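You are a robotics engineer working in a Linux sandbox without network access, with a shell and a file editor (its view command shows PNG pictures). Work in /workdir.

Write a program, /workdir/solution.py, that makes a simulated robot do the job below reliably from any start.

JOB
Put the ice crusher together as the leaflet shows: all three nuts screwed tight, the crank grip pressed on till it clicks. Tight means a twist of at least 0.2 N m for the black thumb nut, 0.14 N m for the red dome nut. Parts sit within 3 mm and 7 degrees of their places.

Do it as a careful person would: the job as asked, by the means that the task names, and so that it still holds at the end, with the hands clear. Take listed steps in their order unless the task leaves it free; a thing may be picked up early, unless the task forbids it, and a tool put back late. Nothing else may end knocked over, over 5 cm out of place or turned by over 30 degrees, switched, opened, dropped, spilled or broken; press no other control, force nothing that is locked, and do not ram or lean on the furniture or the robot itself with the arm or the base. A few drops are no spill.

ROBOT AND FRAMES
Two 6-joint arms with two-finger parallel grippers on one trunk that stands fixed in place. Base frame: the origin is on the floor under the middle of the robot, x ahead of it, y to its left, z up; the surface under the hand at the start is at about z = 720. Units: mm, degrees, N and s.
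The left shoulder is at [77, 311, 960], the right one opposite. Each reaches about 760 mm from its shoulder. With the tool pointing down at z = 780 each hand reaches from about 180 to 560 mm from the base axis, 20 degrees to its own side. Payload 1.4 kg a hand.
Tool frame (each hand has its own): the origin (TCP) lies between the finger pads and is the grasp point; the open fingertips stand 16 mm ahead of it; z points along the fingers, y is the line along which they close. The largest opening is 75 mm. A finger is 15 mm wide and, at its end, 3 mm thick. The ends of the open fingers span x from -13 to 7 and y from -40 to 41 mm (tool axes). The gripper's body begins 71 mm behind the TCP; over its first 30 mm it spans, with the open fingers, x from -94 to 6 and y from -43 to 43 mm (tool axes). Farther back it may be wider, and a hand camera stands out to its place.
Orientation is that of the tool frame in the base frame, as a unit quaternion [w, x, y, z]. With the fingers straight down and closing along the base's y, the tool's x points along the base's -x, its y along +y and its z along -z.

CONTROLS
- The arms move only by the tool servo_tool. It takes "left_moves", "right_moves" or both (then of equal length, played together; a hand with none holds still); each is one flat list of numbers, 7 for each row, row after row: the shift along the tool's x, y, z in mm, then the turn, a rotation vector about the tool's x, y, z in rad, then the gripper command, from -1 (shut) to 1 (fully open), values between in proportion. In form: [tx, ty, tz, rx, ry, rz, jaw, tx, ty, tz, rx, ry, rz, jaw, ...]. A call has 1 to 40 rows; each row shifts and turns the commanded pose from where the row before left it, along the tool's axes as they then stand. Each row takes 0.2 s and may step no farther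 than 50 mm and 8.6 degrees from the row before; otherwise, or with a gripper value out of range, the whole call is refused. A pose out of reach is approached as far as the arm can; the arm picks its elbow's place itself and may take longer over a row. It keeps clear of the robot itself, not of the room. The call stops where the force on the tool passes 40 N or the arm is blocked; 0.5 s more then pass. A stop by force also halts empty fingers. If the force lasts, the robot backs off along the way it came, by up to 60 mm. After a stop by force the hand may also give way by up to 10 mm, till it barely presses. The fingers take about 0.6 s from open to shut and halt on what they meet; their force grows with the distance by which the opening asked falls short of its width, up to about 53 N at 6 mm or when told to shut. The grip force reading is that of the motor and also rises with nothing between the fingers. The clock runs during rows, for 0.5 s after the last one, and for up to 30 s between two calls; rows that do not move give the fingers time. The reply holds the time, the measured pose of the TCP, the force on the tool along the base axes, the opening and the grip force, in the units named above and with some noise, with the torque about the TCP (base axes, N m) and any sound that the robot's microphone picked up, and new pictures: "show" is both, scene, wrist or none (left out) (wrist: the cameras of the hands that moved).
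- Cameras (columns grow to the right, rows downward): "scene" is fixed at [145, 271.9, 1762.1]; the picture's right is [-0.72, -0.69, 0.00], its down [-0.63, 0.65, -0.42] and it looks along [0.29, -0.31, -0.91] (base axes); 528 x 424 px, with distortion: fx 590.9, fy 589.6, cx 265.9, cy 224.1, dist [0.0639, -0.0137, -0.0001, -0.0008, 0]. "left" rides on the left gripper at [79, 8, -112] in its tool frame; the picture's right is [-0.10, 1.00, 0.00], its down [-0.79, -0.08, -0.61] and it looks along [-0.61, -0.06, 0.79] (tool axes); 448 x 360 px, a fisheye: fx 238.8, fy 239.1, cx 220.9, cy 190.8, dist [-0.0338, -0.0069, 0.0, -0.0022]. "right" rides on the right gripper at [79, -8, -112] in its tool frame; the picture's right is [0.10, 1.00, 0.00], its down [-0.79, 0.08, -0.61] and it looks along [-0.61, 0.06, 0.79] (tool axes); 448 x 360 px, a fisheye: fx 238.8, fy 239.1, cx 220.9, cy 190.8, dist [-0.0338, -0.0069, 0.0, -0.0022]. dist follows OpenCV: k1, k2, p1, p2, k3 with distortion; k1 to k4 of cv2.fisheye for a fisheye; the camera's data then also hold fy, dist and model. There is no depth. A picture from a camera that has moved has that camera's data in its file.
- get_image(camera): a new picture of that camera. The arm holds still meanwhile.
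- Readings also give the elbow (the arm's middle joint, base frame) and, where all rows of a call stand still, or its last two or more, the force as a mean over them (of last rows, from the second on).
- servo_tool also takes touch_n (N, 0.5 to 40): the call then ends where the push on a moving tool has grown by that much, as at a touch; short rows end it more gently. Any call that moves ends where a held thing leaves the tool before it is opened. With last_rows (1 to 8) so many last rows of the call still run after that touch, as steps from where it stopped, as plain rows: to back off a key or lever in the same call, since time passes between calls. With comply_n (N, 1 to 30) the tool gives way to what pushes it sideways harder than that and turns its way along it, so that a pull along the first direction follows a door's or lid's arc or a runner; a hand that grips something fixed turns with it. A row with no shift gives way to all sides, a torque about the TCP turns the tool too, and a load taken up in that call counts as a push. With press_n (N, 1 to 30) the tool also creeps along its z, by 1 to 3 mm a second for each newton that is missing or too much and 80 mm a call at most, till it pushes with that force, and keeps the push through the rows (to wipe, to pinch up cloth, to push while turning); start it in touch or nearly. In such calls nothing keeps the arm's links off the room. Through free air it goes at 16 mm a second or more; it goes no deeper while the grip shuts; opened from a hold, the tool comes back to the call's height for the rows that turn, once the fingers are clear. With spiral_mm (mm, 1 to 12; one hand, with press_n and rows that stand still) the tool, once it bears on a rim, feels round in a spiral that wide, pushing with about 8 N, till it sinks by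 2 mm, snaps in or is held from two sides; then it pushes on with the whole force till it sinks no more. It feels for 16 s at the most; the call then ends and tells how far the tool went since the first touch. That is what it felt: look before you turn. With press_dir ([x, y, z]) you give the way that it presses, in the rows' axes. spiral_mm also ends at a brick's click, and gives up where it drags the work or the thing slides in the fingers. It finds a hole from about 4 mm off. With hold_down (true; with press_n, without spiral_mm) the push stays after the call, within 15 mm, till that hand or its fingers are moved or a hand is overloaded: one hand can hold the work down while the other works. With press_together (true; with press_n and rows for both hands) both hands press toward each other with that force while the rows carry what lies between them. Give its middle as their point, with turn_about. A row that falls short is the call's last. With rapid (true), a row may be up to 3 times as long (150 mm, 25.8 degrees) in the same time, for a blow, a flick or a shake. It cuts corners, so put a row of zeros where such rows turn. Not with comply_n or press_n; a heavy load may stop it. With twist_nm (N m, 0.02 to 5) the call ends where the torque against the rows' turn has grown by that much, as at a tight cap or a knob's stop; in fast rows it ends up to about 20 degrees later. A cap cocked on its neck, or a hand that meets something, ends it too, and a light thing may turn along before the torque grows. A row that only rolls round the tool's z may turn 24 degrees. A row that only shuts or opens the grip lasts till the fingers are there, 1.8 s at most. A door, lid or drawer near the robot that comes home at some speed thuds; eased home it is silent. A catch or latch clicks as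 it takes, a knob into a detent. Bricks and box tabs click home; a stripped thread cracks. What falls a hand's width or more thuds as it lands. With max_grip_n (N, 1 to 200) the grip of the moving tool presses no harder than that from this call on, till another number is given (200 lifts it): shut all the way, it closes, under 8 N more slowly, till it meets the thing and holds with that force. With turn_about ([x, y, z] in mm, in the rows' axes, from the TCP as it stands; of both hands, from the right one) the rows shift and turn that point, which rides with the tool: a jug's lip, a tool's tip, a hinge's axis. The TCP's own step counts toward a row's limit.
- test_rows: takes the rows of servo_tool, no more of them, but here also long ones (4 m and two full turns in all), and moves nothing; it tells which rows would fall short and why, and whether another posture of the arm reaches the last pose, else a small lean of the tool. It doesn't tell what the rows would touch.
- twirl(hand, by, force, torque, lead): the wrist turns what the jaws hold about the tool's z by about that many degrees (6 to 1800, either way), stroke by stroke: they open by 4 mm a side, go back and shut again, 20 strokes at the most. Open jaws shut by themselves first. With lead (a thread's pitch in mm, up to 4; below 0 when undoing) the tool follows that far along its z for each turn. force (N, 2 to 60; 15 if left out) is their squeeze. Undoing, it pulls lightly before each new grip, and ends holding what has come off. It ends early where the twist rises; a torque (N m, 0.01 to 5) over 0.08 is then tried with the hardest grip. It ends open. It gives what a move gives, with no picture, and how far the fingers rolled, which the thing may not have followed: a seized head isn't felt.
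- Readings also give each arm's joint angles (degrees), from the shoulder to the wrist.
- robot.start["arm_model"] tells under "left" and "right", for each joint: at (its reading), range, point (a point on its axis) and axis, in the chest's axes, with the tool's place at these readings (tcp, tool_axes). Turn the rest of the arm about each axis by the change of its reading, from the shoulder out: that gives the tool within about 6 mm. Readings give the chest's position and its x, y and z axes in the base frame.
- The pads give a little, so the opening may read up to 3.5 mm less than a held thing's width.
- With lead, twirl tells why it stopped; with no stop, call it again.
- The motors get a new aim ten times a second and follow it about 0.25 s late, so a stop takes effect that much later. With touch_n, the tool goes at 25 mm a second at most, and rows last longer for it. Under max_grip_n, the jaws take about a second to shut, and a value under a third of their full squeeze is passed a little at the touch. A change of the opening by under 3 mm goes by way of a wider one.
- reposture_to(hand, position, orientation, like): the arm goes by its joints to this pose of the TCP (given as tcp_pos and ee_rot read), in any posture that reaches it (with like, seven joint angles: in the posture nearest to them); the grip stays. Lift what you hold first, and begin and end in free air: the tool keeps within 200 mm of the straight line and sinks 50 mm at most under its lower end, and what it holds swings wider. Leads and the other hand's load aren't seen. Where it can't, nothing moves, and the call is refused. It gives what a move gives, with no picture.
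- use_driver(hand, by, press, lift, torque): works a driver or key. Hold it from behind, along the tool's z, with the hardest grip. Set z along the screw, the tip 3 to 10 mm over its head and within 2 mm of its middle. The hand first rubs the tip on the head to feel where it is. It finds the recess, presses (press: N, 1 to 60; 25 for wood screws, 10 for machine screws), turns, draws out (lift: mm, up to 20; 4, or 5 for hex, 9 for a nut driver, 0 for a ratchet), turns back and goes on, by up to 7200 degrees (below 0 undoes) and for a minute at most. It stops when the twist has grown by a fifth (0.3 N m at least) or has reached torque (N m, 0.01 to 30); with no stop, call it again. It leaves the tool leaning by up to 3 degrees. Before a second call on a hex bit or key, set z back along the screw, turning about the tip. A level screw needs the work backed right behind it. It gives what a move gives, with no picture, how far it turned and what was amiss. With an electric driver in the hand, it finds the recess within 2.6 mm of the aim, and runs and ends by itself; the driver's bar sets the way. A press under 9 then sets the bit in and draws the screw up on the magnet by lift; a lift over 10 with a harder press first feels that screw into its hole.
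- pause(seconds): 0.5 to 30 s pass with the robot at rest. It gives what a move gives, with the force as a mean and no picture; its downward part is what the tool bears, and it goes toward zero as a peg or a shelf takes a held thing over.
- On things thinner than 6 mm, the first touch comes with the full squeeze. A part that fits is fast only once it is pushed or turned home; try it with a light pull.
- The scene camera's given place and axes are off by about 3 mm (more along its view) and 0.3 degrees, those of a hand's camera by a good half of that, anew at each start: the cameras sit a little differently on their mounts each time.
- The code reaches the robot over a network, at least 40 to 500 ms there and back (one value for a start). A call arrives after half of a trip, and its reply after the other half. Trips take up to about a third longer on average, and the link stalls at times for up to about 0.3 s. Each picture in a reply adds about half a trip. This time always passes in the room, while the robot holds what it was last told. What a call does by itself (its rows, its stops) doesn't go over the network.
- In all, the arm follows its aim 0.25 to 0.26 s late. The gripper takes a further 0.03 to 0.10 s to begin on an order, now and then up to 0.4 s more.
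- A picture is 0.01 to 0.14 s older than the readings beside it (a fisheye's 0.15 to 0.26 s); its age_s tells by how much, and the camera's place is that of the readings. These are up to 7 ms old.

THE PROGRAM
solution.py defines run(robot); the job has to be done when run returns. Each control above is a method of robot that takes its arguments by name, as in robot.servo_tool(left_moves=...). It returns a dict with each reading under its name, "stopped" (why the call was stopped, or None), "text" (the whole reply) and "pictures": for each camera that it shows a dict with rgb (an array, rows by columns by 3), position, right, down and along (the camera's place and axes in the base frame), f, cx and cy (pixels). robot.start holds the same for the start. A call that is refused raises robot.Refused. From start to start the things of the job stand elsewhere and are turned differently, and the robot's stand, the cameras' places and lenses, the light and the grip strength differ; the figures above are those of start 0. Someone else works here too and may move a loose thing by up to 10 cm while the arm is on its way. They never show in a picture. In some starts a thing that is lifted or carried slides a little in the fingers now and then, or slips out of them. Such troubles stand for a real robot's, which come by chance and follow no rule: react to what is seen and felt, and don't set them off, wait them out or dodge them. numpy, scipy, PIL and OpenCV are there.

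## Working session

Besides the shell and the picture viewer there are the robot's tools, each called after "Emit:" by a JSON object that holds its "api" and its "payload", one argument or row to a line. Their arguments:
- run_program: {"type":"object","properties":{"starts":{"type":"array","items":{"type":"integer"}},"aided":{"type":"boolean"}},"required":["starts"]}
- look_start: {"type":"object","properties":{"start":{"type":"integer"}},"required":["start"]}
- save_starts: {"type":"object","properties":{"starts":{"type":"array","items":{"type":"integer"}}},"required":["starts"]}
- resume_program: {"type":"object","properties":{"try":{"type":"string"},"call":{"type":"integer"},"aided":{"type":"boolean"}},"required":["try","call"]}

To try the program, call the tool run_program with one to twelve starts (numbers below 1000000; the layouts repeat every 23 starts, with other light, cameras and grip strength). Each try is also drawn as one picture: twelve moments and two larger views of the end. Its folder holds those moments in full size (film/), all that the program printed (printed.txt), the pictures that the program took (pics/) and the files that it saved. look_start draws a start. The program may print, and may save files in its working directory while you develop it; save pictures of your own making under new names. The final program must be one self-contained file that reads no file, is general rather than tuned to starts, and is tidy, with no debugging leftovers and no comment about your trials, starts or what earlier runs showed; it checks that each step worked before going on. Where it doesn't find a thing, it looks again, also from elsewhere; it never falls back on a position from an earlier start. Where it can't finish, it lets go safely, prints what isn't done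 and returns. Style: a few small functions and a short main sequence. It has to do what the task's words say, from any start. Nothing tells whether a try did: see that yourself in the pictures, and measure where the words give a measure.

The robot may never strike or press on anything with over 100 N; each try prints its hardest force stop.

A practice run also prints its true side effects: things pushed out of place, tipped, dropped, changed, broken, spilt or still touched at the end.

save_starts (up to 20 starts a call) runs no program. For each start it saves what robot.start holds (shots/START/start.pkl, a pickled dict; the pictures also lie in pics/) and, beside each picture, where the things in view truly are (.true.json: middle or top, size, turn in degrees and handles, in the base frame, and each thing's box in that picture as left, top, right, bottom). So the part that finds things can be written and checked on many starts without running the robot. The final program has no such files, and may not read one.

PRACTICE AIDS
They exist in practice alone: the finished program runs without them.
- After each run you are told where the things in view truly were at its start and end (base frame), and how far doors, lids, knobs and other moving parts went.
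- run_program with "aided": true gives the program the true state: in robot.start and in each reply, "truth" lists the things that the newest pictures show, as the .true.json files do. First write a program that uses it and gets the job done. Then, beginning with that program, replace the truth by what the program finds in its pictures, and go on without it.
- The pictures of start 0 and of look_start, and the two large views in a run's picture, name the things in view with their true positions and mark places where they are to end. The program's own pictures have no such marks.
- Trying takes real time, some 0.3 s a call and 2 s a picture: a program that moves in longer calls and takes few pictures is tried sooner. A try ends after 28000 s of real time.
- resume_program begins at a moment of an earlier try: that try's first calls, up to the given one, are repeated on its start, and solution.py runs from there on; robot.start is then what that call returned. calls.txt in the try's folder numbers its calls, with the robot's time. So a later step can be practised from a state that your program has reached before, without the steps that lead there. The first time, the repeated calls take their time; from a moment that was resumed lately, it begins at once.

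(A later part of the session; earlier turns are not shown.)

```bash
cd /workdir; cat src/70_hands*
```

```text
# ---------------------------------------------------------------- taking parts and laying them down

SURE = .16                              # the least support for a thing that is really there


def glance(bench, arm, part, least=SURE):
    """Measures a part's pose afresh; a poor view leaves it as it was."""
    view = bench.look(arm, part)
    found = support([view], part)
    if found < least:
        raise Setback(f'the {part.name} is not where it should be')
    if found < SURE:
        part.local = part.belief
    elif part.parent is None:
        bench.lay(part, part.T, view.camera.T[:3, 3])


def holds(arm, part):
    width = span(part, inv(part.T) @ arm.hand.T)
    return max(width - 6, .3) < arm.width < width + 4


def grasp(bench, arm, part, pinch, lift):
    """Comes down from so high and pinches a part."""
    arm.set_jaw(Chooser(bench, part).opening(arm, part, pinch)[1])
    bench.visit(arm, withdrawn(part.T @ pinch, lift))
    glance(bench, arm, part)
    arm.go(withdrawn(part.T @ pinch, 14), within=2.5)
    glance(bench, arm, part, SURE * .4)
    arm.go(part.T @ pinch, 6, within=2)
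    arm.open_to(0)
    if not holds(arm, part):
        raise Setback(f'the fingers missed the {part.name}')


def take(bench, arm, part, pinch):
    """Pinches a part and lifts it."""
    lift = HOVER if part.parent is None else KINDS[part.name].clear + 20
    grasp(bench, arm, part, pinch, lift)
    miss, flat = to_twist(inv(arm.hand.T) @ part.T @ pinch), by_shank(part, pinch)
    for axis in [np.cross([0, 1, 0], pinch[2, :3]), pinch[2, :3]][:1 + flat]:       # the pads centre it and square it up
        miss[1], miss[3:] = 0, miss[3:] - axis * (axis @ miss[3:])
    part.put(from_twist(miss) @ inv(pinch), arm.hand, firmness(1.5, 1.5, 1.5, .6, .6, .7 if flat else 3))
    arm.load = part
    if not arm.go(withdrawn(arm.hand.T, lift)) or not holds(arm, part):
        raise Setback(f'the {part.name} did not come up')
    glance(bench, arm, part, SURE * .7)


def let_go(arm, up):
    """Opens the fingers and draws them away."""
    arm.open_to(arm.width + 16)
    arm.load = None
    arm.go(withdrawn(arm.hand.T, up))


def set_down(bench, arm, T):
    """Lays the held part down where it touches the table with the hand at T."""
    part = arm.load
    bench.travel(arm, raised(T, 30))
    bench.look(arm, part)
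    skin = moved(T @ part.local, part.skin)
    T = raised(T, (bench.ground(skin) - skin[:, 2]).max())
    arm.go(raised(T, 6), within=3)
    arm.go(T, 3, free=False)
    bench.lay(part, settled(part, part.T))
    let_go(arm, HOVER)
    part.info = firmness(5, 5, 1, 1, 1, 8)
    glance(bench, arm, part)


def put_aside(bench, arm):
    """Sets the held part down, as upright as may be, where there is room."""
    part, rests = arm.load, Rests(bench, arm.load)
    for tilt, spot in itertools.product((0, 90, 180), rests.spots):
        cost, T = rests.choose(arm, inv(part.local), spot, tilt)
        if cost < 8:
            return set_down(bench, arm, T)
    raise Setback(f'there is no room to lay the {part.name} down')


def relocate(bench, part, goals=()):
    """Lays a part down at a handier place, and nearer to upright if it has fallen."""
    plan = choose_detour(bench, part, goals)
    if not plan:
        raise Setback(f'no hand can take the {part.name}')
    take(bench, plan[0], part, plan[1])
    set_down(bench, plan[0], plan[2])


def clear_away(bench, parts, zones):
    """Lays some parts down outside some zones, each given by its points."""
    bench.kept_free = zones
    for part in parts:
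        relocate(bench, part)
    bench.kept_free = []


def fetch(bench, part, goals):
    """Gets a part into a hand, by way of the table if it must be turned or passed over; gives the hand and the goal."""
    for _ in range(5):
        plan = choose(bench, part, goals)
        if plan:
            take(bench, plan[0], part, plan[1])
            return plan[0], plan[2]
        other = None if grasps(bench, part) else hindrance(bench, part)
        if other:
            clear_away(bench, [other], [part.T[:3, 3] + tube('hole', 0, 170, 0, 1).skin(20)])
        else:
            relocate(bench, part, goals)
    raise Setback(f'no hand can take the {part.name} to its place')


# ---------------------------------------------------------------- fitting parts

PUSH = 2.2
LANDINGS = ((3, 0), (5.5, 0), (3, 1.5), (3, -1.5), (0, 0), (5.5, 2.5), (5.5, -2.5), (8, 0))      # how far short and aside
MOUTHS = {'housing': [(-STUD, 0, 22), (STUD, 0, 22)], 'hopper': [(-STUD, 0, 0), (STUD, 0, 0)]}
LEAD_INS = {'lid': 10.2, 'crank': 9.8}                  # these first pass over a thinner tip that is so long


class Fitting:
    """A held part on its way to its seat."""

    def __init__(self, bench, arm, seat):
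        self.bench, self.arm, self.part, self.seat = bench, arm, arm.load, seat
        self.kind, self.mouths = KINDS[self.part.name], np.array(MOUTHS.get(self.part.name, [(0, 0, 0)]), float)
        self.entry, self.rim = self.kind.entry + LEAD_INS.get(self.part.name, 0), -np.inf

    def over(self, rise):
        """The hand's pose with the part so far over its seat."""
        return raised(self.seat.T, rise) @ inv(self.part.local)

    def holes(self):
        return moved(self.part.T, self.mouths)

    def misses(self):
        """From the part's holes to where they belong."""
        return moved(self.seat.T, self.mouths) - self.holes()

    def rise(self):
        return -self.misses()[:, 2].min()

    def astray(self):
        return np.hypot(*self.misses()[:, :2].T).max()

    def depth(self):
        """How far the part has surely sunk: by the pictures, or by the readings since it bore on the rim."""
        return max(self.entry - self.rise() - 2, self.rim - forward(self.arm.q)[2, 3])

    def look(self):
        view = watch(self.bench, self.arm, self.seat, self.part)
        if not holds(self.arm, self.part) or support([view], self.part) < SURE * .7:
            raise Setback(f'the {self.part.name} has slipped')
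        return view

    def approach(self):
        self.bench.travel(self.arm, self.over(self.kind.clear + 22))
        view = self.look()
        if self.kind.clear > self.entry + 14:
            self.arm.go(self.over(self.kind.clear + 10), 8, within=2)
        return view

    def hover(self):
        self.arm.go(self.over(self.entry + 6), 8, within=2)
        self.arm.anchor()
        return self.look()

    def land(self, offset):
        """Sets the part down on the rim, with its holes so far from their places."""
        for _ in range(5):
            drift = self.arm.slopes(self.holes()) @ self.arm.shoulder_step(self.entry - self.rise())
            by = self.misses() + offset - drift
            if np.hypot(*by[:, :2].T).max() > .7:
                self.arm.nudge(self.holes(), by)
        self.arm.lean(self.rise() - self.entry, PUSH)
        if abs(self.rise() - self.entry) < 3.5:
            self.rim = max(self.rim, forward(self.arm.q)[2, 3])

    def sunk(self):
        """Whether the part has gone on; if it seems so, it must also go deeper."""
        if self.depth() > 1.2:
            self.arm.lean(min(self.rise() - self.kind.release, 5), PUSH + 1)
        near = 5 if self.part.radius < 20 else 7
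        return self.astray() < near and self.depth() > min(.55 * (self.entry - self.kind.release), 4)

    def scan(self, short, aside):
        """A picture tells little about distance: so the part lands short, and is rubbed onward till it drops."""
        arm, step = self.arm, np.zeros(6)
        way = unit(unit((self.part.T - arm.camera.T)[:3, 3] * [1, 1, 0]) + spin(2, arm.q[0])[:3, 0])
        self.land(aside * np.cross(UP, way) - short * way)
        step[[1, 3, 4]] = np.linalg.solve(arm.slopes(self.holes()).mean(0)[:, [1, 3, 4]], 3 * way)
        aim = arm.pushing(PUSH) + [0, 0, 0, np.sign(step[3]) * arm.friction[3] / 2, 0, 0]
        for k in range(8):
            if self.sunk():
                return True
            if k == 7 or self.astray() > 10 or self.misses().mean(0) @ way < -max(short, 3.5):
                break
            arm.rub(aim + k * step, aim + (k + 1) * step, (-1) ** k * np.array([0, 2.3, len(self.mouths) - 1]))
        arm.hoist(self.entry + 4 - self.rise())
        return False

    def enter(self, play=0):
        """Sets the part on whatever it meets next, with which it has so much play."""
        for short, aside in LANDINGS:
            self.hover()
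            if self.scan(short - play, aside):
                return
        raise Setback(f'the {self.part.name} does not go on')

    def lead_in(self):
        if self.part.name in LEAD_INS:
            self.enter(3)
            self.entry, self.rim = self.kind.entry, -np.inf

    def swing(self, local):
        """Gives the seat a new heading, and turns the part to it about its own axis."""
        rise, self.seat.local = self.rise(), local
        poses = glide(self.part.T, raised(self.seat.T, rise), 4)
        self.arm.follow([self.arm.model.joints_for(T @ inv(self.part.local)) for T in poses], free=False)

    def lower(self):
        """Slides the part straight down from where it has gone on."""
        arm, part = self.arm, self.part
        part.put(inv(arm.hand.T) @ shift(*self.misses().mean(0)[:2]) @ part.T, arm.hand, part.info)
        for _ in range(4):
            arm.go(self.over(self.kind.release - 2), 5, free=False)
            if self.rise() < self.kind.release + 2.5:
                break
            arm.rub(*[arm.pushing(PUSH + 1)] * 2, (2, 2.3, 0))

    def release(self, rise=0):
        """Lets go, and checks that the part then sits so far over its seat."""
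        self.part.put(raised(self.seat.local, rise), self.seat.parent, SEATED)
        let_go(self.arm, max(50, self.kind.clear - self.kind.release + 15))
        check_seat(self.bench, self.arm, self.part, self.seat, rise)


def watch(bench, arm, seat, part):
    """Measures the assembly under a seat, and the part that belongs there."""
    stand = bench.part('stand')
    view = bench.look(arm, *seat.parent.chain(), part)
    if support([view], *[b for b in bench.parts if stand in b.chain()]) < SURE:
        raise Setback('the stand is not where it should be')
    stand.belief = stand.local
    if seat.parent.info is SWIVELS:
        crank = seat.parent
        crank.belief = shift(z=KINDS['crank'].seat) @ spin(2, heading(crank.local[:2, 0])) @ spin(1, 2.3)
    return view


def check_seat(bench, arm, part, seat, rise=0, slack=2.2):
    """Makes sure that a part sits so far over its seat; else it is noted where it hangs, or as lost."""
    crank = part.name == 'crank'
    for attempt in range(arm is None, 3):
        if attempt:
            arm, T = choose_view(bench, moved(seat.T, part.middle * 1.6 * UP), [arm] if arm else bench.arms, attempt - 1)
            bench.visit(arm, T)
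        part.put(raised(seat.local, rise) @ spin(1, 4 * crank), seat.parent, firmness(.7, .7, 3, 2, 2, 3 + 4 * crank))
        view = watch(bench, arm, seat, part)
        off = to_twist(inv(part.belief) @ part.local)
        if support([view], part) > SURE and abs(off[2]) < slack and np.hypot(*off[3:5]) < 5:
            return part.put(turned(part.belief, off[5]), seat.parent, SWIVELS if crank else SEATED)
    poses = []
    for height in np.arange(0, KINDS[part.name].entry + 3, 6):
        part.put(raised(seat.local, height), seat.parent, firmness(2, 2, 3, 5, 5, 5))
        sweep([view], part, [part])
        fit([view], [part], [part], (4, 2))
        poses.append((support([view], part), part.local))
    found, local = max(poses, key=lambda pair: pair[0])
    part.put(local, seat.parent, LEANING) if found > SURE else part.put(seat.T)
    raise Setback(f'the {part.name} does not sit right')


def hex_corners(view, rotor):
    """For each heading from 0 to 59 degrees: how clearly the rotor's hexagon shows an edge there."""
    toward = heading(view.camera.T[:3, 3] - rotor.T[:3, 3])
    angles = (toward + wrap(np.arange(60) - toward, 60) + np.array([-7, 7])[:, None, None]) * DEG
    points = np.stack(np.broadcast_arrays(7.8 * np.cos(angles), 7.8 * np.sin(angles), np.arange(89.5, 96)[:, None]), -1)
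    before, after = np.median(lookup(view.rgb, view.project(points + rotor.T[:3, 3])), axis=1)
    return np.linalg.norm(after - before, axis=1)


def engage(fitting, view):
    """Sets the crank on the rotor's hexagon at the handiest heading that fits, and then turns it along the stand."""
    seat, crank, chooser = fitting.seat, fitting.part, Chooser(fitting.bench, fitting.part)
    straight, goal, corners = seat.local, seat.T, hex_corners(view, seat.parent)

    def cost(turn):
        return chooser.fitting(fitting.arm, crank, goal @ spin(2, turn), inv(crank.local)) + abs(turn) / 60

    for trial, landing in zip((0, 0, 8, -8, 0, 16, -16, 24, -24, 30), itertools.cycle(LANDINGS[:4])):
        corners = .7 * corners + hex_corners(fitting.hover(), seat.parent)
        phase = (corners.argmax() + 30 + trial - heading(goal[:2, 0])) % 60
        fitting.swing(straight @ spin(2, min(phase, phase - 60, key=cost)))
        fitting.hover()
        if fitting.scan(*landing):
            fitting.lower()
            return fitting.swing(straight)
    raise Setback('the crank does not go on')


def press(fitting):
    """Pushes the grip down till it has clicked, and leaves the crank along the stand."""
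    arm, crank = fitting.arm, fitting.seat.parent
    fitting.lower()
    for force in range(6, 22, 3):
        arm.bear(force)
        if arm.clicked:
            break
    arm.bear(0)
    if not arm.clicked:
        raise Setback('the grip does not click')
    fitting.look()
    askew = wrap(heading(crank.T[:2, 0]) - heading(fitting.bench.part('stand').T[:2, 0]), 180)
    if abs(askew) > 3:
        crank.put(turned(crank.belief, -askew), crank.parent, SWIVELS)
        arm.go(fitting.over(0), 3, free=False)


# ---------------------------------------------------------------- screwing

TIGHT = {'nut': .34, 'dome': .24}       # N m beyond the joints' friction, with a margin


class Screwing:
    """A hand that turns a nut down its thread, stroke by stroke."""

    def __init__(self, bench, nut, seat):
        self.bench, self.nut, self.seat, self.idle = bench, nut, seat, [.08]
        plan = choose_strokes(bench, nut, shift(*seat.T[:3, 3]))
        if not plan:
            raise Setback(f'no hand can turn the {nut.name}')
        self.arm, self.pinch, self.first, self.last = plan
        self.opening = KINDS[nut.name].width + 12

    def hold(self, angle, rise=0):
        return shift(*self.seat.T[:2, 3], self.nut.T[2, 3] + rise) @ spin(2, angle) @ self.pinch

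    def swing(self, start, end, rise, **options):
        angles = np.linspace(start, end, int(abs(end - start) / 7.5) + 2)[1:]
        return self.arm.follow([self.arm.model.joints_for(self.hold(a, rise)) for a in angles], **options)

    def measure(self):
        self.nut.put(shift(*self.seat.local[:2, 3], self.nut.local[2, 3]), self.seat.parent, firmness(.5, .5, 1.5, 1, 1, 3))
        if support([watch(self.bench, self.arm, self.seat, self.nut)], self.nut) < SURE * .7:
            self.nut.put(self.nut.T)
            raise Setback(f'the {self.nut.name} has come off')
        self.nut.local[2, 3] = np.clip(self.nut.local[2, 3], self.seat.local[2, 3], self.seat.local[2, 3] + 8)

    def reach(self):
        self.arm.set_jaw(self.opening)
        self.bench.visit(self.arm, self.hold(self.first, 30))
        self.measure()

    def grip(self, force):
        self.arm.go(self.hold(self.first, 1.5), 6, within=2)
        self.arm.open_to(0, force)

    def go_back(self):
        """Lets go and swings to where a stroke begins."""
        self.arm.open_to(self.opening)
        turn = heading((self.arm.hand.T @ inv(self.pinch))[:2, 0])
        middle = (self.first + self.last) / 2
        self.swing(middle + wrap(turn - middle), self.first, 2)
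        self.arm.anchor()

    def stroke(self):
        """A light stroke; tells whether the nut ran free all the way."""
        self.grip(15)
        free = self.swing(self.first, self.last, 0, free=False, twist_nm=.12)
        self.idle += [self.arm.twist] * free
        return free

    def wring(self):
        """A slow and firm stroke; tells whether the nut got tight."""
        self.grip(40)
        wanted = TIGHT[self.nut.name] + np.clip(np.median(self.idle), 0, .2)
        for angle in np.arange(self.first - 4, max(self.last, self.first - 90), -4):
            self.arm.follow([self.arm.model.joints_for(self.hold(angle, 1))], free=False)
            if self.arm.twist > wanted:
                self.arm.send([self.arm.q])
                return True
        return False

    def run(self):
        self.reach()
        for count in range(1, int(4500 / (self.first - self.last))):
            free = self.stroke()
            self.go_back()
            if not free:
                if self.wring():
                    let_go(self.arm, 50)
                    return check_seat(self.bench, self.arm, self.nut, self.seat)
                self.go_back()
            if count % 3 == 0 or not free:
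                self.measure()
        raise Setback(f'the {self.nut.name} does not get tight')
```

```bash
cd /workdir; cat src/80_find*; cat dev/tr.py dev/load.py dev/ed.py dev/sum.sh dev/seg.sh
```

```text
# ---------------------------------------------------------------- finding things

LAYERS = np.array([3, 7, 11, 15, 20, 26, 32, 38, 48, 58, 68, 82, 96, 112])
PLAIN = .25                             # the least support for a thing that is newly found
WINGED = ('board', 'stand', 'housing', 'hopper', 'crank')
FALLS = {'nut': (90, 180), 'dome': (90, 180), 'cup': (90,), 'bush': (90,), 'ring': (90,), 'rotor': (90,), 'grip': (90,)}
EASIEST_FIRST = ('stand', 'housing', 'lid', 'hopper', 'bush', 'dome', 'grip', 'nut', 'ring', 'cup', 'crank', 'rotor')
Find = collections.namedtuple('Find', 'support T edges score')


class Lattice:
    """Points over the table, and how well some views agree on a material at them, apart from the known parts."""

    def __init__(self, bench, views, half=(470, 240), step=4):
        self.views, self.frame, self.step, self.maps = views, bench.board.T, step, {}
        self.floor = moved(self.frame, np.mgrid[-half[0]:half[0]:step, -half[1]:half[1]:step, :1][..., 0].transpose(1, 2, 0))
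        self.floor[..., 2] = bench.ground(self.floor.reshape(-1, 3)).reshape(self.floor.shape[:2])
        self.shown = [np.float32(view.usable & ~view.covered(bench.known, 1)) for view in views]
        self.table = (self.agreement('wood', 0) > .4).sum(0) > 15 if bench.board.info is not None else True

    def agreement(self, look, layer):
        if (look, layer) not in self.maps:
            total, count = np.log(.1), 1
            for view, shown in zip(self.views, self.shown):
                pixels = view.project(self.floor + LAYERS[layer] * UP)
                weight = 2 * lookup(shown, pixels)
                total, count = total + weight * lookup(view.materials[look], pixels), count + weight
            self.maps[look, layer] = np.exp(total / count)
        return self.maps[look, layer]

    def match(self, skins, turn):
        """For each place: how much better a body, so turned, agrees with the views than the space around it does."""
        skins = [(look, moved(turn, skin)) for look, skin in skins]
        reach, score = int(max(abs(skin[:, :2]).max() for _, skin in skins) / self.step) + 5, 0
        shapes = {look: np.zeros((len(LAYERS), 2 * reach + 1, 2 * reach + 1), bool) for look, _ in skins}
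        for look, skin in skins:
            i, j = (skin[:, :2] / self.step + reach).round().astype(int).T
            shapes[look][abs(skin[:, 2:] - LAYERS).argmin(1), i, j] = True
        solid = np.any(list(shapes.values()), axis=0)
        halo = ndimage.maximum_filter(solid, (1, 7, 7)) & ~ndimage.maximum_filter(solid, 3)
        for look, shape in shapes.items():
            for k in np.flatnonzero(shape.any((1, 2))):
                kernel = shape[k] - halo[k] * min(shape[k].sum() / halo[k].sum().clip(1), 1.)
                score = score + cv2.filter2D(self.agreement(look, k), -1, kernel, borderType=cv2.BORDER_REPLICATE)
        return score / solid.sum()

    def candidates(self, body, tilt, count):
        """The likeliest poses of a body whose axis is tilted so far, each with its score."""
        skins = [(s.look, s.skin(self.step * .7)) for s in body.solids if s.look in TINTS]
        lying = spin(1, tilt) @ shift(*-body.middle)
        lying = raised(lying, -moved(lying, body.skin)[:, 2].min())
        yaws = range(0, 360 if body.name == 'crank' or tilt == 90 else 180 if body.name in WINGED else 1, 20 if tilt else 6)
        turns = [spin(2, yaw) @ lying for yaw in yaws]
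        scores = np.array([self.match(skins, turn) for turn in turns])
        best = scores.max(0) * (np.maximum.accumulate(np.atleast_1d(self.table)))
        peaks = sorted(np.argwhere(best == ndimage.maximum_filter(best, 9)), key=lambda cell: -best[tuple(cell)])
        return [(best[i, j], pose(self.floor[i, j], self.frame[:3, :3]) @ turns[scores[:, i, j].argmax()])
                for i, j in peaks[:count]]


def leanings(bench, part, T):
    """The ways in which a part at about this pose may rest: flat, or leaning on the board's edge."""
    skin = moved(T, part.skin)
    out = moved(inv(bench.board.T), skin.mean(0))[:2] / [299, 149]
    axis = bench.board.T[:3, :3] @ np.cross(UP, np.r_[np.sign(out) * (abs(out) == abs(out).max()), 0])
    for lean in (0, 12, 24) if np.ptp(bench.ground(skin)) and part.name != 'stand' else (0,):
        leant = from_twist(np.r_[skin.mean(0), lean * axis]) @ shift(*-skin.mean(0)) @ T
        points = moved(leant, part.skin)
        yield raised(leant, (bench.ground(points) - points[:, 2]).max())


def verify(bench, views, part, T, score):
    """Fits a part to the nearest views from a first guess."""
    middle = moved(T, part.middle)
    views = [view for view in views if view.holds(view.project(middle[None]))[0]]
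    views = sorted(views, key=lambda view: np.linalg.norm(view.camera.T[:3, 3] - middle))[:4]
    own = adjoint(inv(T) @ shift(*middle))
    part.put(T, None, np.linalg.inv(own @ np.diag([4, 4, 1, 3, 3, 6]) ** 2 @ own.T))
    for view in views:
        view.bodies = [bench.board, *bench.known]
    fit(views, [part], [part], (5, 3, 2))
    return Find(support(views, part), part.local, (evidence(views, part) - .25).sum(), score)


def detect(bench, views, part):
    """Looks for a part all over some views; tells whether it is found."""
    before = part.T
    part.put(before)
    lattice, tilts = Lattice(bench, views), (0, *FALLS.get(part.name, ()))
    guesses = [guess for tilt in tilts for guess in lattice.candidates(part, tilt, 3 if tilt else 7)]
    least = .35 * max(score for score, _ in guesses)
    finds = [verify(bench, views, part, trial, score)
             for score, T in guesses if score >= least for trial in leanings(bench, part, T)]
    taken = cKDTree(Room(bench, part).points)
    finds = [find for find in finds if np.mean(taken.query(moved(find.T, part.skin))[0] < 4) < .2]
    bench.results = finds
    best = max(finds, key=lambda find: find.support + find.score / 2, default=None)
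    if best is None or best.support < PLAIN:
        part.put(before)
        return False
    rivals = [find for find in finds if np.linalg.norm(moved(find.T - best.T, part.middle)) < 12]
    bench.lay(part, max(rivals, key=lambda find: find.edges).T)
    return True


def overview(bench):
    """Views from high up, which need nothing to be known."""
    views = []
    for arm in bench.arms:
        for turn, reach in ((15, 270), (-35, 340)):
            bench.visit(arm, arm.model.shoulder @ spin(2, turn * arm.sign) @ shift(reach, 0, 15) @ aimed(0, 0))
            view = bench.shoot(arm)
            sweep([view], arm.camera, arm.fingers)
            fit([view], [arm.camera], arm.fingers, (6, 4, 2))
            views.append(view.freeze(arm, bench.chest))
    return views


def find_board(bench, views):
    """Finds the board, and by it the true poses from which the views were taken."""
    bench.board.put(shift(430, 0, TABLE) @ spin(2, -90))
    T = Lattice(bench, views, (750, 380), 8).candidates(bench.board, 0, 1)[0][1]
    T = pose((*T[:2, 3], TABLE), T[:3, :3]) @ spin(2, 180 * (T[:2, 1] @ T[:2, 3] < 0))
    free, results = [bench.board] + [view.camera.parent for view in views], []
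    for along in (0, -35, 35, -70, 70):
        bench.board.put(T @ shift(along), None, firmness(40, 40, .05, .05, .05, 8))
        for view, hand in zip(views, free[1:]):
            view.bodies, hand.local = [bench.board], hand.belief
        for reaches in ((12, 8, 5), (8, 5, 3, 2)):
            for view, hand in zip(views, free[1:]):
                sweep([view], hand)
            fit(views, free, None, reaches)
        results.append((support(views, bench.board), [body.local for body in free]))
    found, poses = max(results, key=lambda result: result[0])
    for body, local in zip(free, poses):
        body.local = local
    if found < .3:
        raise Setback('the board is nowhere to be seen')


def look_over(bench, points, skip=0, distances=(230, 270)):
    """Views onto some points of the table."""
    views, plans = [], []
    for point in points:
        with contextlib.suppress(Setback):
            plans.append(choose_view(bench, point, bench.arms, skip, distances))
    for arm, T in sorted(plans, key=lambda plan: plan[0].sign):
        with contextlib.suppress(Setback):
            bench.visit(arm, T)
            views.append(bench.look(arm).freeze(arm, bench.chest))
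    return views


def all_over(bench):
    return moved(bench.board.T, np.array(list(itertools.product((-230, 0, 230), (-100, 100), [0]))))


def make_sure(bench, views, part):
    """Which way up a nut or a fallen part lies shows only from close by; tells whether it is still found."""
    if part.name != 'nut' and tilt_of(part.T) < 45:
        return True
    return detect(bench, views + look_over(bench, [moved(part.T, part.middle)], 0, (45, 80, 130, 200)), part)


def search(bench, part):
    """Finds a part that is not where it was: nearby at first, then all over the table."""
    near, views = np.r_[part.T[:2, 3], BOARD + 70 * (part.name == 'stand')], []
    part.put(part.T)
    for attempt in range(4):
        around = near + np.array([(0, 0, 0), (-50, 80, 0), (-50, -80, 0)])
        views += look_over(bench, all_over(bench) if attempt % 2 else around, attempt // 2)
        if views and detect(bench, views, part) and make_sure(bench, views, part):
            return
    raise Setback(f'the {part.name} is nowhere to be seen')


def survey(bench):
    """Finds the board and the stand from high up, and then all the parts from nearer."""
    views = overview(bench)
    find_board(bench, views)
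    for part in bench.parts:
        part.put(bench.board.T)
    detect(bench, views, bench.part('stand'))
    views += look_over(bench, all_over(bench))
    parts = sorted(bench.parts, key=lambda part: EASIEST_FIRST.index(part.name))
    for part in parts:
        detect(bench, views, part)
    for part in parts:
        if part not in bench.known or not make_sure(bench, views, part):
            with contextlib.suppress(Setback):
                search(bench, part)
"""wraps the program's functions with terse logging"""
from harness import *
import functools
def truth_for(b,p):
    for e in b.robot.log[::-1]:
        if e['call']=='get_image':
            c=moved(p.T,np.array([29.5*(p.name=='crank'),0,MID[p.name]])); ts=[t for t in e['rep'].get('truth') or [] if NAMES.get(t['name'])==p.name]
            if not ts: return None,None
            t=min(ts,key=lambda t:np.linalg.norm(t['centre']-c)); return t,c-t['centre']
def f1(v): return '['+' '.join('%.1f'%x for x in np.ravel(v))+']'
def wrap_(owner,name,before=None,after=None):
    f=getattr(owner,name)
    @functools.wraps(f)
    def g(*a,**k):
        if before: before(*a,**k)
        r=f(*a,**k)
        if after: after(r,*a,**k)
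        return r
    setattr(owner,name,g)
def now(b): return 'c%d t%.0f'%(b.robot.n,max(a.reply['time_s'] for a in b.arms))
def after_look(v,b,arm,*subs):
    who=sys._getframe(2).f_code.co_name
    if who=='watch': who=sys._getframe(3).f_code.co_name+'<'+sys._getframe(4).f_code.co_name
    s='  look %s %s %s'%(now(b),who,arm.side[0])
    if subs:
        p=subs[-1]; t,e=truth_for(b,p); ray=unit(p.T[:3,3]-v.camera.T[:3,3])
        s+=' %s sup %.2f d%s'%(p.name,support([v],p),f1(to_twist(inv(p.belief)@p.local)))
        if t: s+=' err%s tilt %d/%.0f'%(f1(e),t['tilt'],tilt_of(p.T))+(' yaw %.0f'%wrap(heading(p.T[:2,0])-t['yaw'],180) if p.name in('housing','hopper','crank') else '')
        if len(subs)>1: st=b.part('stand'); s+=' st %.2f'%support([v],*[x for x in b.parts if st in x.chain()]); t,e=truth_for(b,st); s+=f1(e[:2]) if t else ''
    print(s)
    b.robot.log[-1]['state']=dict(n=b.robot.n,who=who,cam=v.camera.T,hand=arm.hand.T,width=arm.width,side=arm.side,board=b.board.T,parts=[(p.name,p.T,bool(b.holder(p))) for p in b.known],sub=b.known.index(subs[-1]) if subs and subs[-1] in b.known else None)
wrap_(S.Bench,'look',None,after_look)
def after_send(r,arm,*a,**k):
    x=[l[:110] for l in extra(arm.reply) if 'mean force' not in l and 'stops so far' not in l and 'torque grew' not in l]
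    if x: print('  !',sys._getframe(2).f_code.co_name,'c%d'%arm.robot.n,*x)
wrap_(S.Arm,'send',None,after_send)
wrap_(S,'take',lambda b,arm,p,G: print(' take',p.name,now(b),arm.side,'pitch %.0f'%(180-tilt_of(G)),'at',f1(p.T[:3,3]),'q',arm.model.joints_for(p.T@G).round()),lambda r,b,arm,p,G: print('  width',arm.width))
wrap_(S.Fitting,'approach',None,lambda r,f: print('  q',f.arm.q.round()))
def after_lean(tag):
    def g(r,arm,*a):
        f=sys._getframe(2).f_locals.get('self')
        if isinstance(f,S.Fitting):
            way=unit(unit((f.part.T-arm.camera.T)[:3,3]*[1,1,0])+spin(2,arm.q[0])[:3,0]); m=-f.misses()@np.array([way,np.cross(UP,way)]).T
            print('   %s c%d %s rise %.1f h %.1f'%(sys._getframe(2).f_code.co_name+tag,arm.robot.n,f1(m),f.rise()-f.entry,forward(arm.q)[2,3]-f.rim))
    return g
wrap_(S.Arm,'lean',None,after_lean(''))
wrap_(S.Arm,'rub',None,after_lean(''))
wrap_(S.Fitting,'scan',None,lambda r,f,*a: print('   ->',r,a))
wrap_(S.Fitting,'swing',None,lambda r,f,L: print('   swing to %.0f'%heading(f.part.T[:2,0])))
wrap_(S.Fitting,'lower',None,lambda r,f: print('   lowered %.1f'%f.rise()))
def after_bear(r,arm,push):
    f=sys._getframe(2).f_locals.get('fitting')
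    if f: print('   bear',push,f1(f.misses()),'F',arm.force if hasattr(arm,'force') else arm.reply[arm.side+'_contact_force'])
wrap_(S.Arm,'bear',None,after_bear)
wrap_(S.Screwing,'reach',lambda s: print('  screw',s.arm.side,'pitch %.0f'%(180-tilt_of(s.pinch)),s.first,s.last))
wrap_(S.Screwing,'stroke',None,lambda r,s: print('   stroke',r,'M %.2f w %.1f'%(s.arm.twist,s.arm.width)))
def after_wring(r,s): print('   wring',r,now(s.bench),[e['rep'][s.arm.side+'_moment'][2] for e in s.bench.robot.log[-14:] if e['call']=='servo_tool'])
wrap_(S.Screwing,'wring',None,after_wring)
def before_install(b,name,x):
    k=list(STEPS).index((name,x)); print('==',k,name,now(b),'cpu %.0f'%time.process_time()); b.results=None; checkpoint(b,k); b.robot.save()
wrap_(S,'install',before_install)
def all_truth(b):
    out={}
    for e in b.robot.log:
        for t in e['rep'].get('truth') or []:
            if t['name'] in NAMES: out.setdefault(NAMES[t['name']],[]).append(t)
    return out
SC={}
def after_detect(r,b,views,p):
    if sys._getframe(2).f_code.co_name=='survey' and r: SC[p.name]=min(SC.get(p.name,9),max([f.support for f in b.results]+[0])); return
    print(' detect',p.name,r,now(b),f1(p.T[:3,3]),'tilt %.0f'%tilt_of(p.T),'best %.2f'%max([f.support for f in b.results]+[0]))
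wrap_(S,'detect',None,after_detect)
def after_survey(r,b):
    T=all_truth(b); s=' survey '+now(b)
    for p in b.parts:
        c=moved(p.T,np.array([29.5*(p.name=='crank'),0,MID[p.name]])); t=min(T.get(p.name,[])[::-1],key=lambda t:np.linalg.norm(t['centre']-c),default=None)
        s+=' %s %s'%(p.name,'LOST' if p not in b.known else '?' if not t else '%.0f'%np.linalg.norm(t['centre']-c)+(' (tilt %.0f/%.0f)'%(t['tilt'],tilt_of(p.T)))*bool(t['tilt']>3 or tilt_of(p.T)>3))
    print(s); print('  scores',' '.join('%s %.2f'%x for x in SC.items()))
wrap_(S,'survey',None,after_survey)
wrap_(S,'set_down',lambda b,arm,T: print(' set_down',arm.load.name,now(b),f1(T[:3,3]),'pitch %.0f'%(180-tilt_of(T))))
wrap_(S,'drag',lambda b,st,berth: print(' drag',now(b),f1(st.T[:2,3]),'%.0f'%heading(st.T[:2,0]),'to',f1(berth[:2,3]),'%.0f'%heading(berth[:2,0])))
wrap_(S,'search',lambda b,p: print(' search',p.name,now(b)))
def whole(robot,cap=4500,screw=True):
    robot=begin(robot); robot.cap=cap
    if not screw: noscrew()
    try: S.run(robot)
    except Capped: print('Stopped: CAP')
    except Exception:
        import traceback; traceback.print_exc(file=sys.stdout); raise
    finally: robot.save()
def noscrew():
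    S.Screwing.run=lambda s: print('  (no screwing)',s.arm.side,'pitch %.0f'%(180-tilt_of(s.pinch)),s.first,s.last)
def onward(robot,run,k,call,upto=12,cap=4500,screw=True):
    robot=begin(robot,call); b=restore(robot,run,k); robot.cap=cap
    if not screw: noscrew()
    try:
        for step in STEPS[k:upto]: S.install(b,*step)
        print('done')
    except Setback as e: print('Stopped',e)
    except Capped: print('Stopped: CAP'); return
    except Exception:
        import traceback; traceback.print_exc(file=sys.stdout); raise
    finally: robot.save()
    S.stand_clear(b); robot.save()
def after_shoot(v,b,arm): b.robot.log[-1]['shot']=dict(q=arm.q,hand=arm.hand.T,info=arm.hand.info,mount=arm.camera.local,width=arm.width,side=arm.side)
wrap_(S.Bench,'shoot',None,after_shoot)
def port(old,robot):
    """a new Bench from an old checkpoint"""
    st=robot.start; robot.start=pickle.load(open('/workdir/shots/23/start.pkl','rb')); b=S.Bench(robot); robot.start=st; b.board.put(old.board.T,None,S.FLAT); m={}
    for a,o in zip(b.arms,old.arms): a.model=o.model; a.camera.local=o.camera.local; a.friction=o.friction; a.command=o.command; a.jaw=o.jaw; a.read(robot.start); m[o.hand]=a.hand
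    for p in old.parts: m[p]=Body(p.name,SHAPES[p.name]); b.parts.append(m[p])
    for p in old.parts:
        if p.parent is None: m[p].put(p.T,None,S.FLAT)
        elif p.parent.name=='hand': m[p].put(p.local,m[p.parent],S.IN_HAND); b.holder(m[p]).load=m[p]
    for p in old.parts:
        if p.parent is not None and p.parent.name=='stand':
            k=S.KINDS[p.name]; base=b.part(k.base); L=inv(base.T)@b.part('stand').T@p.belief; m[p].put(shift(L[0,3]*(p.name=='nut'),0,k.seat)@spin(2,heading(L[:2,0])),base,S.SEATED)
    return b
import glob, types, sys, pickle, numpy as np, os
os.environ.setdefault('OMP_NUM_THREADS', '1')
np.set_printoptions(precision=2, suppress=True, linewidth=200)
def source(upto='99'):
    return ''.join(open(f).read() for f in sorted(glob.glob('/workdir/src/*.py')) if os.path.basename(f)[:2] <= upto)
def load(upto='99'):
    S = types.ModuleType('S'); sys.modules['S'] = S
    for f in sorted(glob.glob('/workdir/src/*.py')):
        if os.path.basename(f)[:2] <= upto: exec(compile(open(f).read(), f, 'exec'), S.__dict__)
    return S
def sub(f,a,b):
    f='/workdir/'+f if '/' in f else [p for p in __import__('glob').glob('/workdir/src/*.py') if f in p][0]
    s=open(f).read(); assert s.count(a)==1,(f,s.count(a),a); open(f,'w').write(s.replace(a,b))
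#!/bin/bash
cd /workdir; for d in runs/$1_start*; do echo "### $d"; grep -E '^(==|Setback|Stopped|The ice| survey| drag|Traceback|[A-Za-z]*Error| search)' $d/dev.txt | sed -E 's/^== ([0-9]+) ([a-z]+) c([0-9]+) t([0-9]+) cpu ([0-9]+)/[\1 \2 c\3 t\4]/' | tr '\n' ' ' | cut -c1-${2:-2500}; echo; done
#!/bin/bash
# seg.sh run step [lines] [skip]
cd /workdir; grep -v 'look_over' runs/$1/dev.txt | sed -n "/^== $2 /,/^== $(($2+1)) /p" | sed -E 's/^ +look (c[0-9]+) t([0-9]+) (look<)?/ \1 \2 /; s/-0\.0/0/g; s/([[ ])0\.0/\10/g; s/ d\[[^]]*\]//' | cut -c1-150 | tail -n +$((${4:-0}+1)) | head -${3:-60}
```

```bash
cd /workdir; dev/sum.sh 029 900; cat dev/harness.py; cat dev/t_hex3.py; cat dev/crk.py
```

```text
### runs/029_start0
 search bush c41 t106  survey c82 t198 stand 1 cup 2 housing 3 bush 2 ring 2 rotor 1 hopper 4 nut 2 nut 2 lid 2 crank 3 (tilt 14/14) dome 3 grip 2 [0 cup c82 t198] [1 housing c117 t279] [2 bush c144 t332] [3 ring c174 t382] [4 rotor c213 t455] [5 hopper c245 t519] [6 nut c280 t588] [7 nut c308 t644] [8 lid c340 t713] Setback: the lid is not where it should be.  search lid c355 t754 [9 crank c409 t852] Stopped: CAP 

### runs/029_start10
 survey c44 t126 stand 2 cup 2 (tilt 12/10) housing 1 bush 2 ring 2 (tilt 11/12) rotor 2 hopper 6 nut 5 nut 2 lid 4 crank 4 dome 5 grip 5 [0 cup c44 t126] [1 housing c75 t212] [2 bush c107 t288] [3 ring c135 t346] [4 rotor c164 t412] Setback: the rotor is not where it should be. Setback: the rotor has slipped out.  search rotor c183 t457 [5 hopper c225 t560] Setback: the hopper is not where it should be.  search hopper c236 t586 [6 nut c278 t676] [7 nut c309 t742] [8 lid c343 t816] [9 crank c382 t904] Setback: the crank does not sit right. [10 dome c503 t1193] Stopped: CAP 

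### runs/029_start11
 survey c46 t122 stand 2 cup 2 housing 1 bush 4 ring 2 rotor 2 hopper 6 nut 2 nut 3 lid 4 crank 3 dome 4 grip 4 [0 cup c46 t122]  drag c64 t157 [580.0 12.7] -91 to [487.9 12.9] -111 Setback: the stand is not where it should be.  search stand c87 t199  drag c120 t263 [556.5 21.0] -75 to [518.5 62.6] -91  drag c137 t299 [538.7 10.5] -88 to [518.8 87.6] -91  drag c154 t338 [539.8 18.0] -87 to [518.8 87.6] -91 [1 housing c200 t445] [2 bush c231 t507] [3 ring c264 t572] [4 rotor c299 t644] [5 hopper c331 t712] [6 nut c362 t774] Setback: no hand can take the nut. Setback: no hand can take the nut. Setback: no hand can take the nut. Setback: no hand can take the nut. Setback: no hand can take the nut. Setback: no hand can take the nut. Setback: no hand can take the nut. Stopped: the nut could not be fitted. Not done: nut, nut, lid, crank, dome, grip. 

### runs/029_start12
 survey c44 t104 stand 2 cup 2 housing 2 bush 4 ring 1 rotor 3 hopper 5 nut 4 nut 4 lid 3 crank 1 dome 2 grip 3 [0 cup c44 t104] [1 housing c70 t165] [2 bush c110 t244] [3 ring c140 t302] Setback: the ring is not where it should be.  search ring c155 t335 [4 rotor c194 t406] [5 hopper c230 t474] [6 nut c262 t531] [7 nut c297 t593] [8 lid c329 t652] [9 crank c368 t726] Setback: the crank does not go on. Stopped: CAP 

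### runs/029_start13
 survey c46 t112 stand 4 cup 4 housing 8 bush 10 ring 3 rotor 8 hopper 9 nut 5 nut 7 lid 7 crank 2 dome 3 grip 1 [0 cup c46 t112] [1 housing c76 t180] [2 bush c112 t250] [3 ring c148 t316] [4 rotor c181 t369] [5 hopper c210 t418] [6 nut c238 t466] [7 nut c270 t523] [8 lid c302 t580] [9 crank c341 t646] Setback: the crank does not go on. Setback: the crank is not where it should be. Setback: the fingers missed the crank. Setback: the fingers missed the crank. Setback: the crank is not where it should be. Setback: the fingers missed the crank.  search crank c578 t1098 Stopped: CAP 

### runs/029_start14
 survey c46 t127 stand 5 cup 8 housing 8 bush 5 ring 5 rotor 8 hopper 6 nut 3 nut 9 (tilt 90/87) lid 3 crank 4 dome 4 grip 7 [0 cup c46 t127] [1 housing c76 t201] [2 bush c103 t258] [3 ring c133 t315] [4 rotor c171 t392] [5 hopper c205 t460] [6 nut c240 t530] Setback: the fingers missed the nut. Setback: the nut is not where it should be. Setback: the fingers missed the nut. Setback: the fingers missed the nut. Setback: the fingers missed the nut. Setback: the nut is not where it should be. Setback: the nut is not where it should be. Stopped: the nut could not be fitted. Not done: nut, nut, lid, crank, dome, grip. 

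### runs/029_start15
 search housing c36 t56  search lid c49 t110  search bush c62 t136  search dome c78 t166  search nut c101 t214  search crank c119 t253  search rotor c130 t273  survey c146 t305 stand 28 cup 16 housing 23 bush 16 ring 17 rotor 11 hopper 16 nut 144 (tilt 0/90) nut 15 lid 16 crank 17 dome 30 grip 141 (tilt 0/90) [0 cup c146 t305]  drag c191 t381 [632.3 3.9] -44 to [507.4 -48.0] -69 Setback: the stand is not where it should be.  search stand c213 t428  drag c227 t451 [575.2 2.5] -23 to [507.4 -48.0] -69 Setback: the stand is not where it should be.  search stand c249 t492  drag c263 t514 [578.5 7.0] -20 to [507.4 -48.0] -69 Setback: the stand is not where it should be.  search stand c285 t560  drag c299 t582 [571.6 3.2] -18 to [507.4 -48.0] -69 Setback: the stand is not where it should be.  search stand c322 t622  drag c336 t644 [568.0 -1.2] -22 to [507.4 -48.0] -69 Setback: the stand is not

### runs/029_start16
 survey c44 t113 stand 5 cup 6 housing 7 bush 2 ring 3 rotor 5 hopper 3 nut 6 nut 4 lid 2 crank 4 (tilt 28/25) dome 4 grip 1 [0 cup c44 t113] [1 housing c75 t190] [2 bush c103 t249] [3 ring c126 t296] [4 rotor c158 t356] [5 hopper c187 t412] [6 nut c220 t480] [7 nut c245 t525] [8 lid c278 t588] [9 crank c316 t665] Setback: no hand can take the crank. Setback: no hand can take the crank. Setback: no hand can take the crank.  search crank c342 t721 Setback: the crank does not go on. Stopped: CAP 

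### runs/029_start2
 survey c44 t101 stand 3 cup 4 housing 3 bush 2 (tilt 0/10) ring 1 (tilt 10/8) rotor 2 hopper 4 nut 3 nut 3 lid 2 crank 3 dome 2 grip 4 [0 cup c44 t101] [1 housing c77 t180] [2 bush c105 t232] [3 ring c134 t288] [4 rotor c171 t353] [5 hopper c205 t420] [6 nut c235 t477] [7 nut c267 t538] [8 lid c295 t589] [9 crank c333 t661] Setback: the crank does not go on. Stopped: CAP 

### runs/029_start6
 survey c40 t106 stand 4 cup 2 housing 3 bush 4 ring 2 rotor 3 hopper 5 nut 3 nut 4 (tilt 19/19) lid 5 crank 11 (tilt 0/21) dome 5 grip 3 [0 cup c40 t106] [1 housing c66 t166] [2 bush c97 t223] [3 ring c147 t315] [4 rotor c180 t371] [5 hopper c297 t612] [6 nut c329 t674] [7 nut c358 t727] [8 lid c389 t785] [9 crank c430 t868] Stopped: CAP 

### runs/029_start7
 survey c40 t94 stand 5 cup 3 housing 4 bush 6 ring 5 (tilt 11/9) rotor 6 hopper 7 nut 4 nut 6 lid 7 crank 4 dome 6 grip 6 (tilt 0/11) [0 cup c40 t94] [1 housing c72 t162] [2 bush c107 t222] [3 ring c132 t265] [4 rotor c158 t309] [5 hopper c190 t362] [6 nut c220 t417] [7 nut c247 t464] [8 lid c273 t507] [9 crank c311 t576] Setback: the crank does not go on. Stopped: CAP 

### runs/029_start9
 survey c44 t125 stand 2 cup 4 housing 3 bush 1 ring 3 rotor 6 hopper 2 nut 2 nut 2 lid 0 crank 1 dome 1 grip 3 [0 cup c44 t125] [1 housing c76 t211] [2 bush c105 t272] [3 ring c139 t342] [4 rotor c170 t406] Setback: the rotor is not where it should be. Setback: the rotor is not where it should be. [5 hopper c240 t571] [6 nut c268 t628] [7 nut c294 t684] [8 lid c323 t748] [9 crank c366 t838] Stopped: CAP 

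import sys, pickle, time, json, os
sys.path.insert(0,'/workdir/dev')
from load import *
S=load(); globals().update({k:v for k,v in S.__dict__.items() if not k.startswith('__')})
class Capped(BaseException): pass
class Logged:
    def __init__(s,robot): s.r=robot; s.log=[]; s.start=robot.start; s.Refused=robot.Refused; s.n=0; s.cap=1e9
    def __getattr__(s,name):
        f=getattr(s.r,name)
        def g(**kw):
            t=time.time(); rep=f(**kw); s.n+=1; lean=dict(rep)
            if name=='get_image': lean['pictures']={c:{k:v for k,v in p.items() if k!='rgb'} for c,p in rep['pictures'].items()}; lean['text']=''
            s.log.append(dict(call=name,n=s.n,kw={k:v for k,v in kw.items() if 'moves' not in k},rep=lean,real=time.time()-t))
            if rep.get('time_s',0)>s.cap: raise Capped()
            return rep
        return g
    def save(s): pickle.dump(s.log,open('log.pkl','wb'))
def extra(rep):
    skip = ('tcp_pos', 'ee_rot', 'contact_force', 'moment', 'width', 'grip_force', 'joint angles', 'elbow', 'chest', 'joints allow', 'time_s', 'truth')
    return [l for l in rep['text'].split('\n') if not any(k in l.split(':')[0] for k in skip)]
import viz
NAMES={'crusher stand':'stand','steel catch cup':'cup','red mill housing':'housing','brass bush':'bush','toothed ring':'ring','toothed rotor':'rotor','white hopper':'hopper','blue hopper lid':'lid','crank arm':'crank','black thumb nut':'nut','red dome nut':'dome','black crank grip':'grip','crusher parts board':'board'}
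MID=dict(stand=73.5,cup=34,housing=63,bush=6,ring=19.5,rotor=49,hopper=25,lid=12,crank=11,nut=7.5,dome=10,grip=17,board=4.5)
def truth_of(n):
    out=[]
    for k in range(n%23,40,23):
        for c in ('scene','left','right'):
            for t in json.load(open(f'/workdir/shots/{k}/pics/000_{c}.true.json'))['things']:
                if t['name'] in NAMES and not any(o['name']==t['name'] and np.allclose(o['centre'],t['centre'],atol=3) for o in out): out.append(t)
    return out
def true_pose(t):
    g=NAMES[t['name']]; return shift(*t['centre'])@spin(2,t['yaw'])@shift(-29.5*(g=='crank'),0,-MID[g])
def from_truth(bench,n=0):
    for t in truth_of(n):
        g=NAMES[t['name']]; T=true_pose(t); T[2,3]=720 if abs(T[2,3]-720)<2 else 729 if abs(T[2,3]-729)<2 else T[2,3]
        if g=='crank' and n==0: T=pickle.load(open('/workdir/tmp/hands0.pkl','rb'))['crank']
        if g=='board': bench.board.put(T,None,FLAT)
        else: next(p for p in bench.parts if p.name==g and p.info is None).put(T,None,FLAT)
def part(bench,name,k=0): return [p for p in bench.parts if p.name==name][k]
def checkpoint(bench,name,**more):
    r=bench.robot
    for o in [bench]+bench.arms: o.robot=None
    pickle.dump((bench,more),open(f'ck_{name}.pkl','wb'))
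    for o in [bench]+bench.arms: o.robot=r
def restore(robot,run,name):
    bench,more=pickle.load(open(f'/workdir/runs/{run}/ck_{name}.pkl','rb'))
    for p in bench.parts:
        for k in ('SEATED','FLAT','LEANING','SWIVELS'):
            if p.info is not None and np.array_equal(p.info,getattr(S,k)): p.info=getattr(S,k)
    for o in [bench]+bench.arms: o.robot=robot
    bench.more=more
    return bench
def snap(view,name,bodies=None):
    os.makedirs('ov',exist_ok=True); cv2.imwrite(f'ov/{name}.png',viz.draw(S,view,bodies,2,text=name))
def begin(robot,n=0):
    import builtins; f=open('dev.txt','w',1); sys.stdout=f; r=Logged(robot); r.n=n; return r
def tell(a,tag):
    print('%-10s t %.1f'%(tag,a.reply['time_s']),'p',a.hand.T[:3,3].round(1),'lead',(a.command-a.q).round(1),'F',a.force,'w',a.width,a.reply[a.side+'_grip_force'],a.reply['stopped'] or '',*extra(a.reply))
def truth_rel(rep,*names):
    T=rep.get('truth') or []
    for t in T:
        if NAMES.get(t['name']) in names: print('   truth',NAMES[t['name']],t['centre'],'yaw',t['yaw'],'tilt',t['tilt'],t['foot_top_z'])
import sys,re,os; sys.path.insert(0,'/workdir/dev')
from ovl import *
if not os.path.exists('/workdir/tmp/hexv.pkl'):
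  D=[]
  for run in sorted(os.path.basename(r) for r in glob.glob('/workdir/runs/02[89]_start*')):
    txt=open(f'/workdir/runs/{run}/dev.txt').read(); m=re.search(r'== 9 crank c(\d+)',txt)
    if not m: continue
    c0=int(m.group(1)); L=looks(run); pre=[e for e in L if e['n']<=c0][-1:]; app=[e for e in L if e['n']>c0 and e['state']['who'].startswith('look<approach')][:1]
    lid=[e for e in L if e['n']<=c0 and e['state']['who'].startswith('look<approach')][-1:]
    c5=int(re.search(r'== 5 hopper c(\d+)',txt).group(1)); rot=[e for e in L if e['n']<=c5][-1:]
    row=[]
    for e in rot+lid+pre+app:
        v,parts,hand=rebuild(e); r=next(p for p in parts if p.name=='rotor'); t=[t for t in e['rep']['truth'] if t['name']=='toothed rotor']
        row.append((picture(e),e['state']['cam'],r.T,t[0]['yaw'] if t else None))
    D.append((run,row))
  pickle.dump(D,open('/workdir/tmp/hexv.pkl','wb'))
D=pickle.load(open('/workdir/tmp/hexv.pkl','rb'))
def corners(view,centre,A=6.1,half=70,gap=.7,hx=1,wb=0,pw=1,ch=(1,0,0),top_=97.7,vy=3):
    angles = heading(view.camera.T[:3, 3] - centre) + np.arange(-half, half+1, 5)
    radii = A / np.cos(wrap(angles - np.arange(60)[:, None], 60) * DEG)
    rim = centre + np.stack([radii * np.cos(angles * DEG), radii * np.sin(angles * DEG), 0 * radii], -1)
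    top, foot = view.project(rim + top_ * UP), view.project(rim + 87.5 * UP)
    down = unit((foot - top).mean((0, 1))); side=down[::-1]*[1,-1]
    light = np.log(view.rgb+10)@np.float32(ch)
    offs = np.arange(-hx,hx+.1,.5)[:,None,None]*side+np.arange(-vy,vy+.1,.5)[:,None]*down
    def step(edge,s):
        at=edge+offs[:,:,None,None]; d=s*(lookup(light,at-gap*down)-lookup(light,at+gap*down))
        return (np.sign(d)*abs(d)**pw).mean(3).max(1)
    return (step(top,1)+wb*step(foot,-1)).max(0)
def ev(show=False,**k):
    E=[]
    for run,row in D:
        out=[]
        for pic,cam,T,yaw in row:
            v=View(pic,Body('c',local=cam)); c=corners(v,T[:3,3],**k); out.append(wrap(c.argmax()-yaw,60) if yaw is not None else np.nan)
        E.append(out)
        if show: print(run,np.array(out))
    E=np.array(E); print(k,'rms',np.sqrt(np.nanmean(E**2,0)),'n>5',(abs(E)>5).sum(0))
ev(True)
for k in (dict(A=5.8),dict(A=6.4),dict(half=55),dict(half=85),dict(gap=.5),dict(gap=1.1),dict(hx=0),dict(hx=2),dict(wb=1),dict(wb=.5),dict(pw=.5),dict(ch=(.3,.3,.3)),dict(ch=(1,0,-.5)),dict(ch=(.5,.5,-1)),dict(vy=2),dict(vy=1.5,top_=97.3),dict(vy=1.5,top_=98)): ev(**k)
import sys,pickle,re; sys.path.insert(0,'/workdir/dev')
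from harness import *
for run in sys.argv[1:]:
    log=pickle.load(open(f'runs/{run}/log.pkl','rb')); txt=open(f'runs/{run}/dev.txt').read()
    c0=int(re.search(r'== 9 crank c(\d+)',txt).group(1)); out=[]
    for i,e in enumerate(log):
        if e['n']>c0 and e['call']=='get_image' and 'state' in e and e['state']['who'].startswith('look<hover') and not log[i-4:i] == [] :
            T={NAMES.get(t['name']):t for t in e['rep'].get('truth') or []}
            if 'crank' in T and 'rotor' in T:
                c,r=T['crank'],T['rotor']; d=spin(2,-c['yaw'])[:3,:3]@(np.array(c['centre'])-r['centre'])
                P={p[0]:p[1] for p in e['state']['parts']}; m=spin(2,-heading(P['crank'][:2,0]))[:3,:3]@(P['crank']-P['rotor'])[:3,3]
                out.append('c%d rot %d d %d off[%.1f %.1f] est[%.1f %.1f]'%(e['n'],r['yaw'],wrap(c['yaw']-r['yaw'],60),d[0]-29.5,d[1],m[0],m[1]))
    print(run,' | '.join(out[1:22:2]))
```

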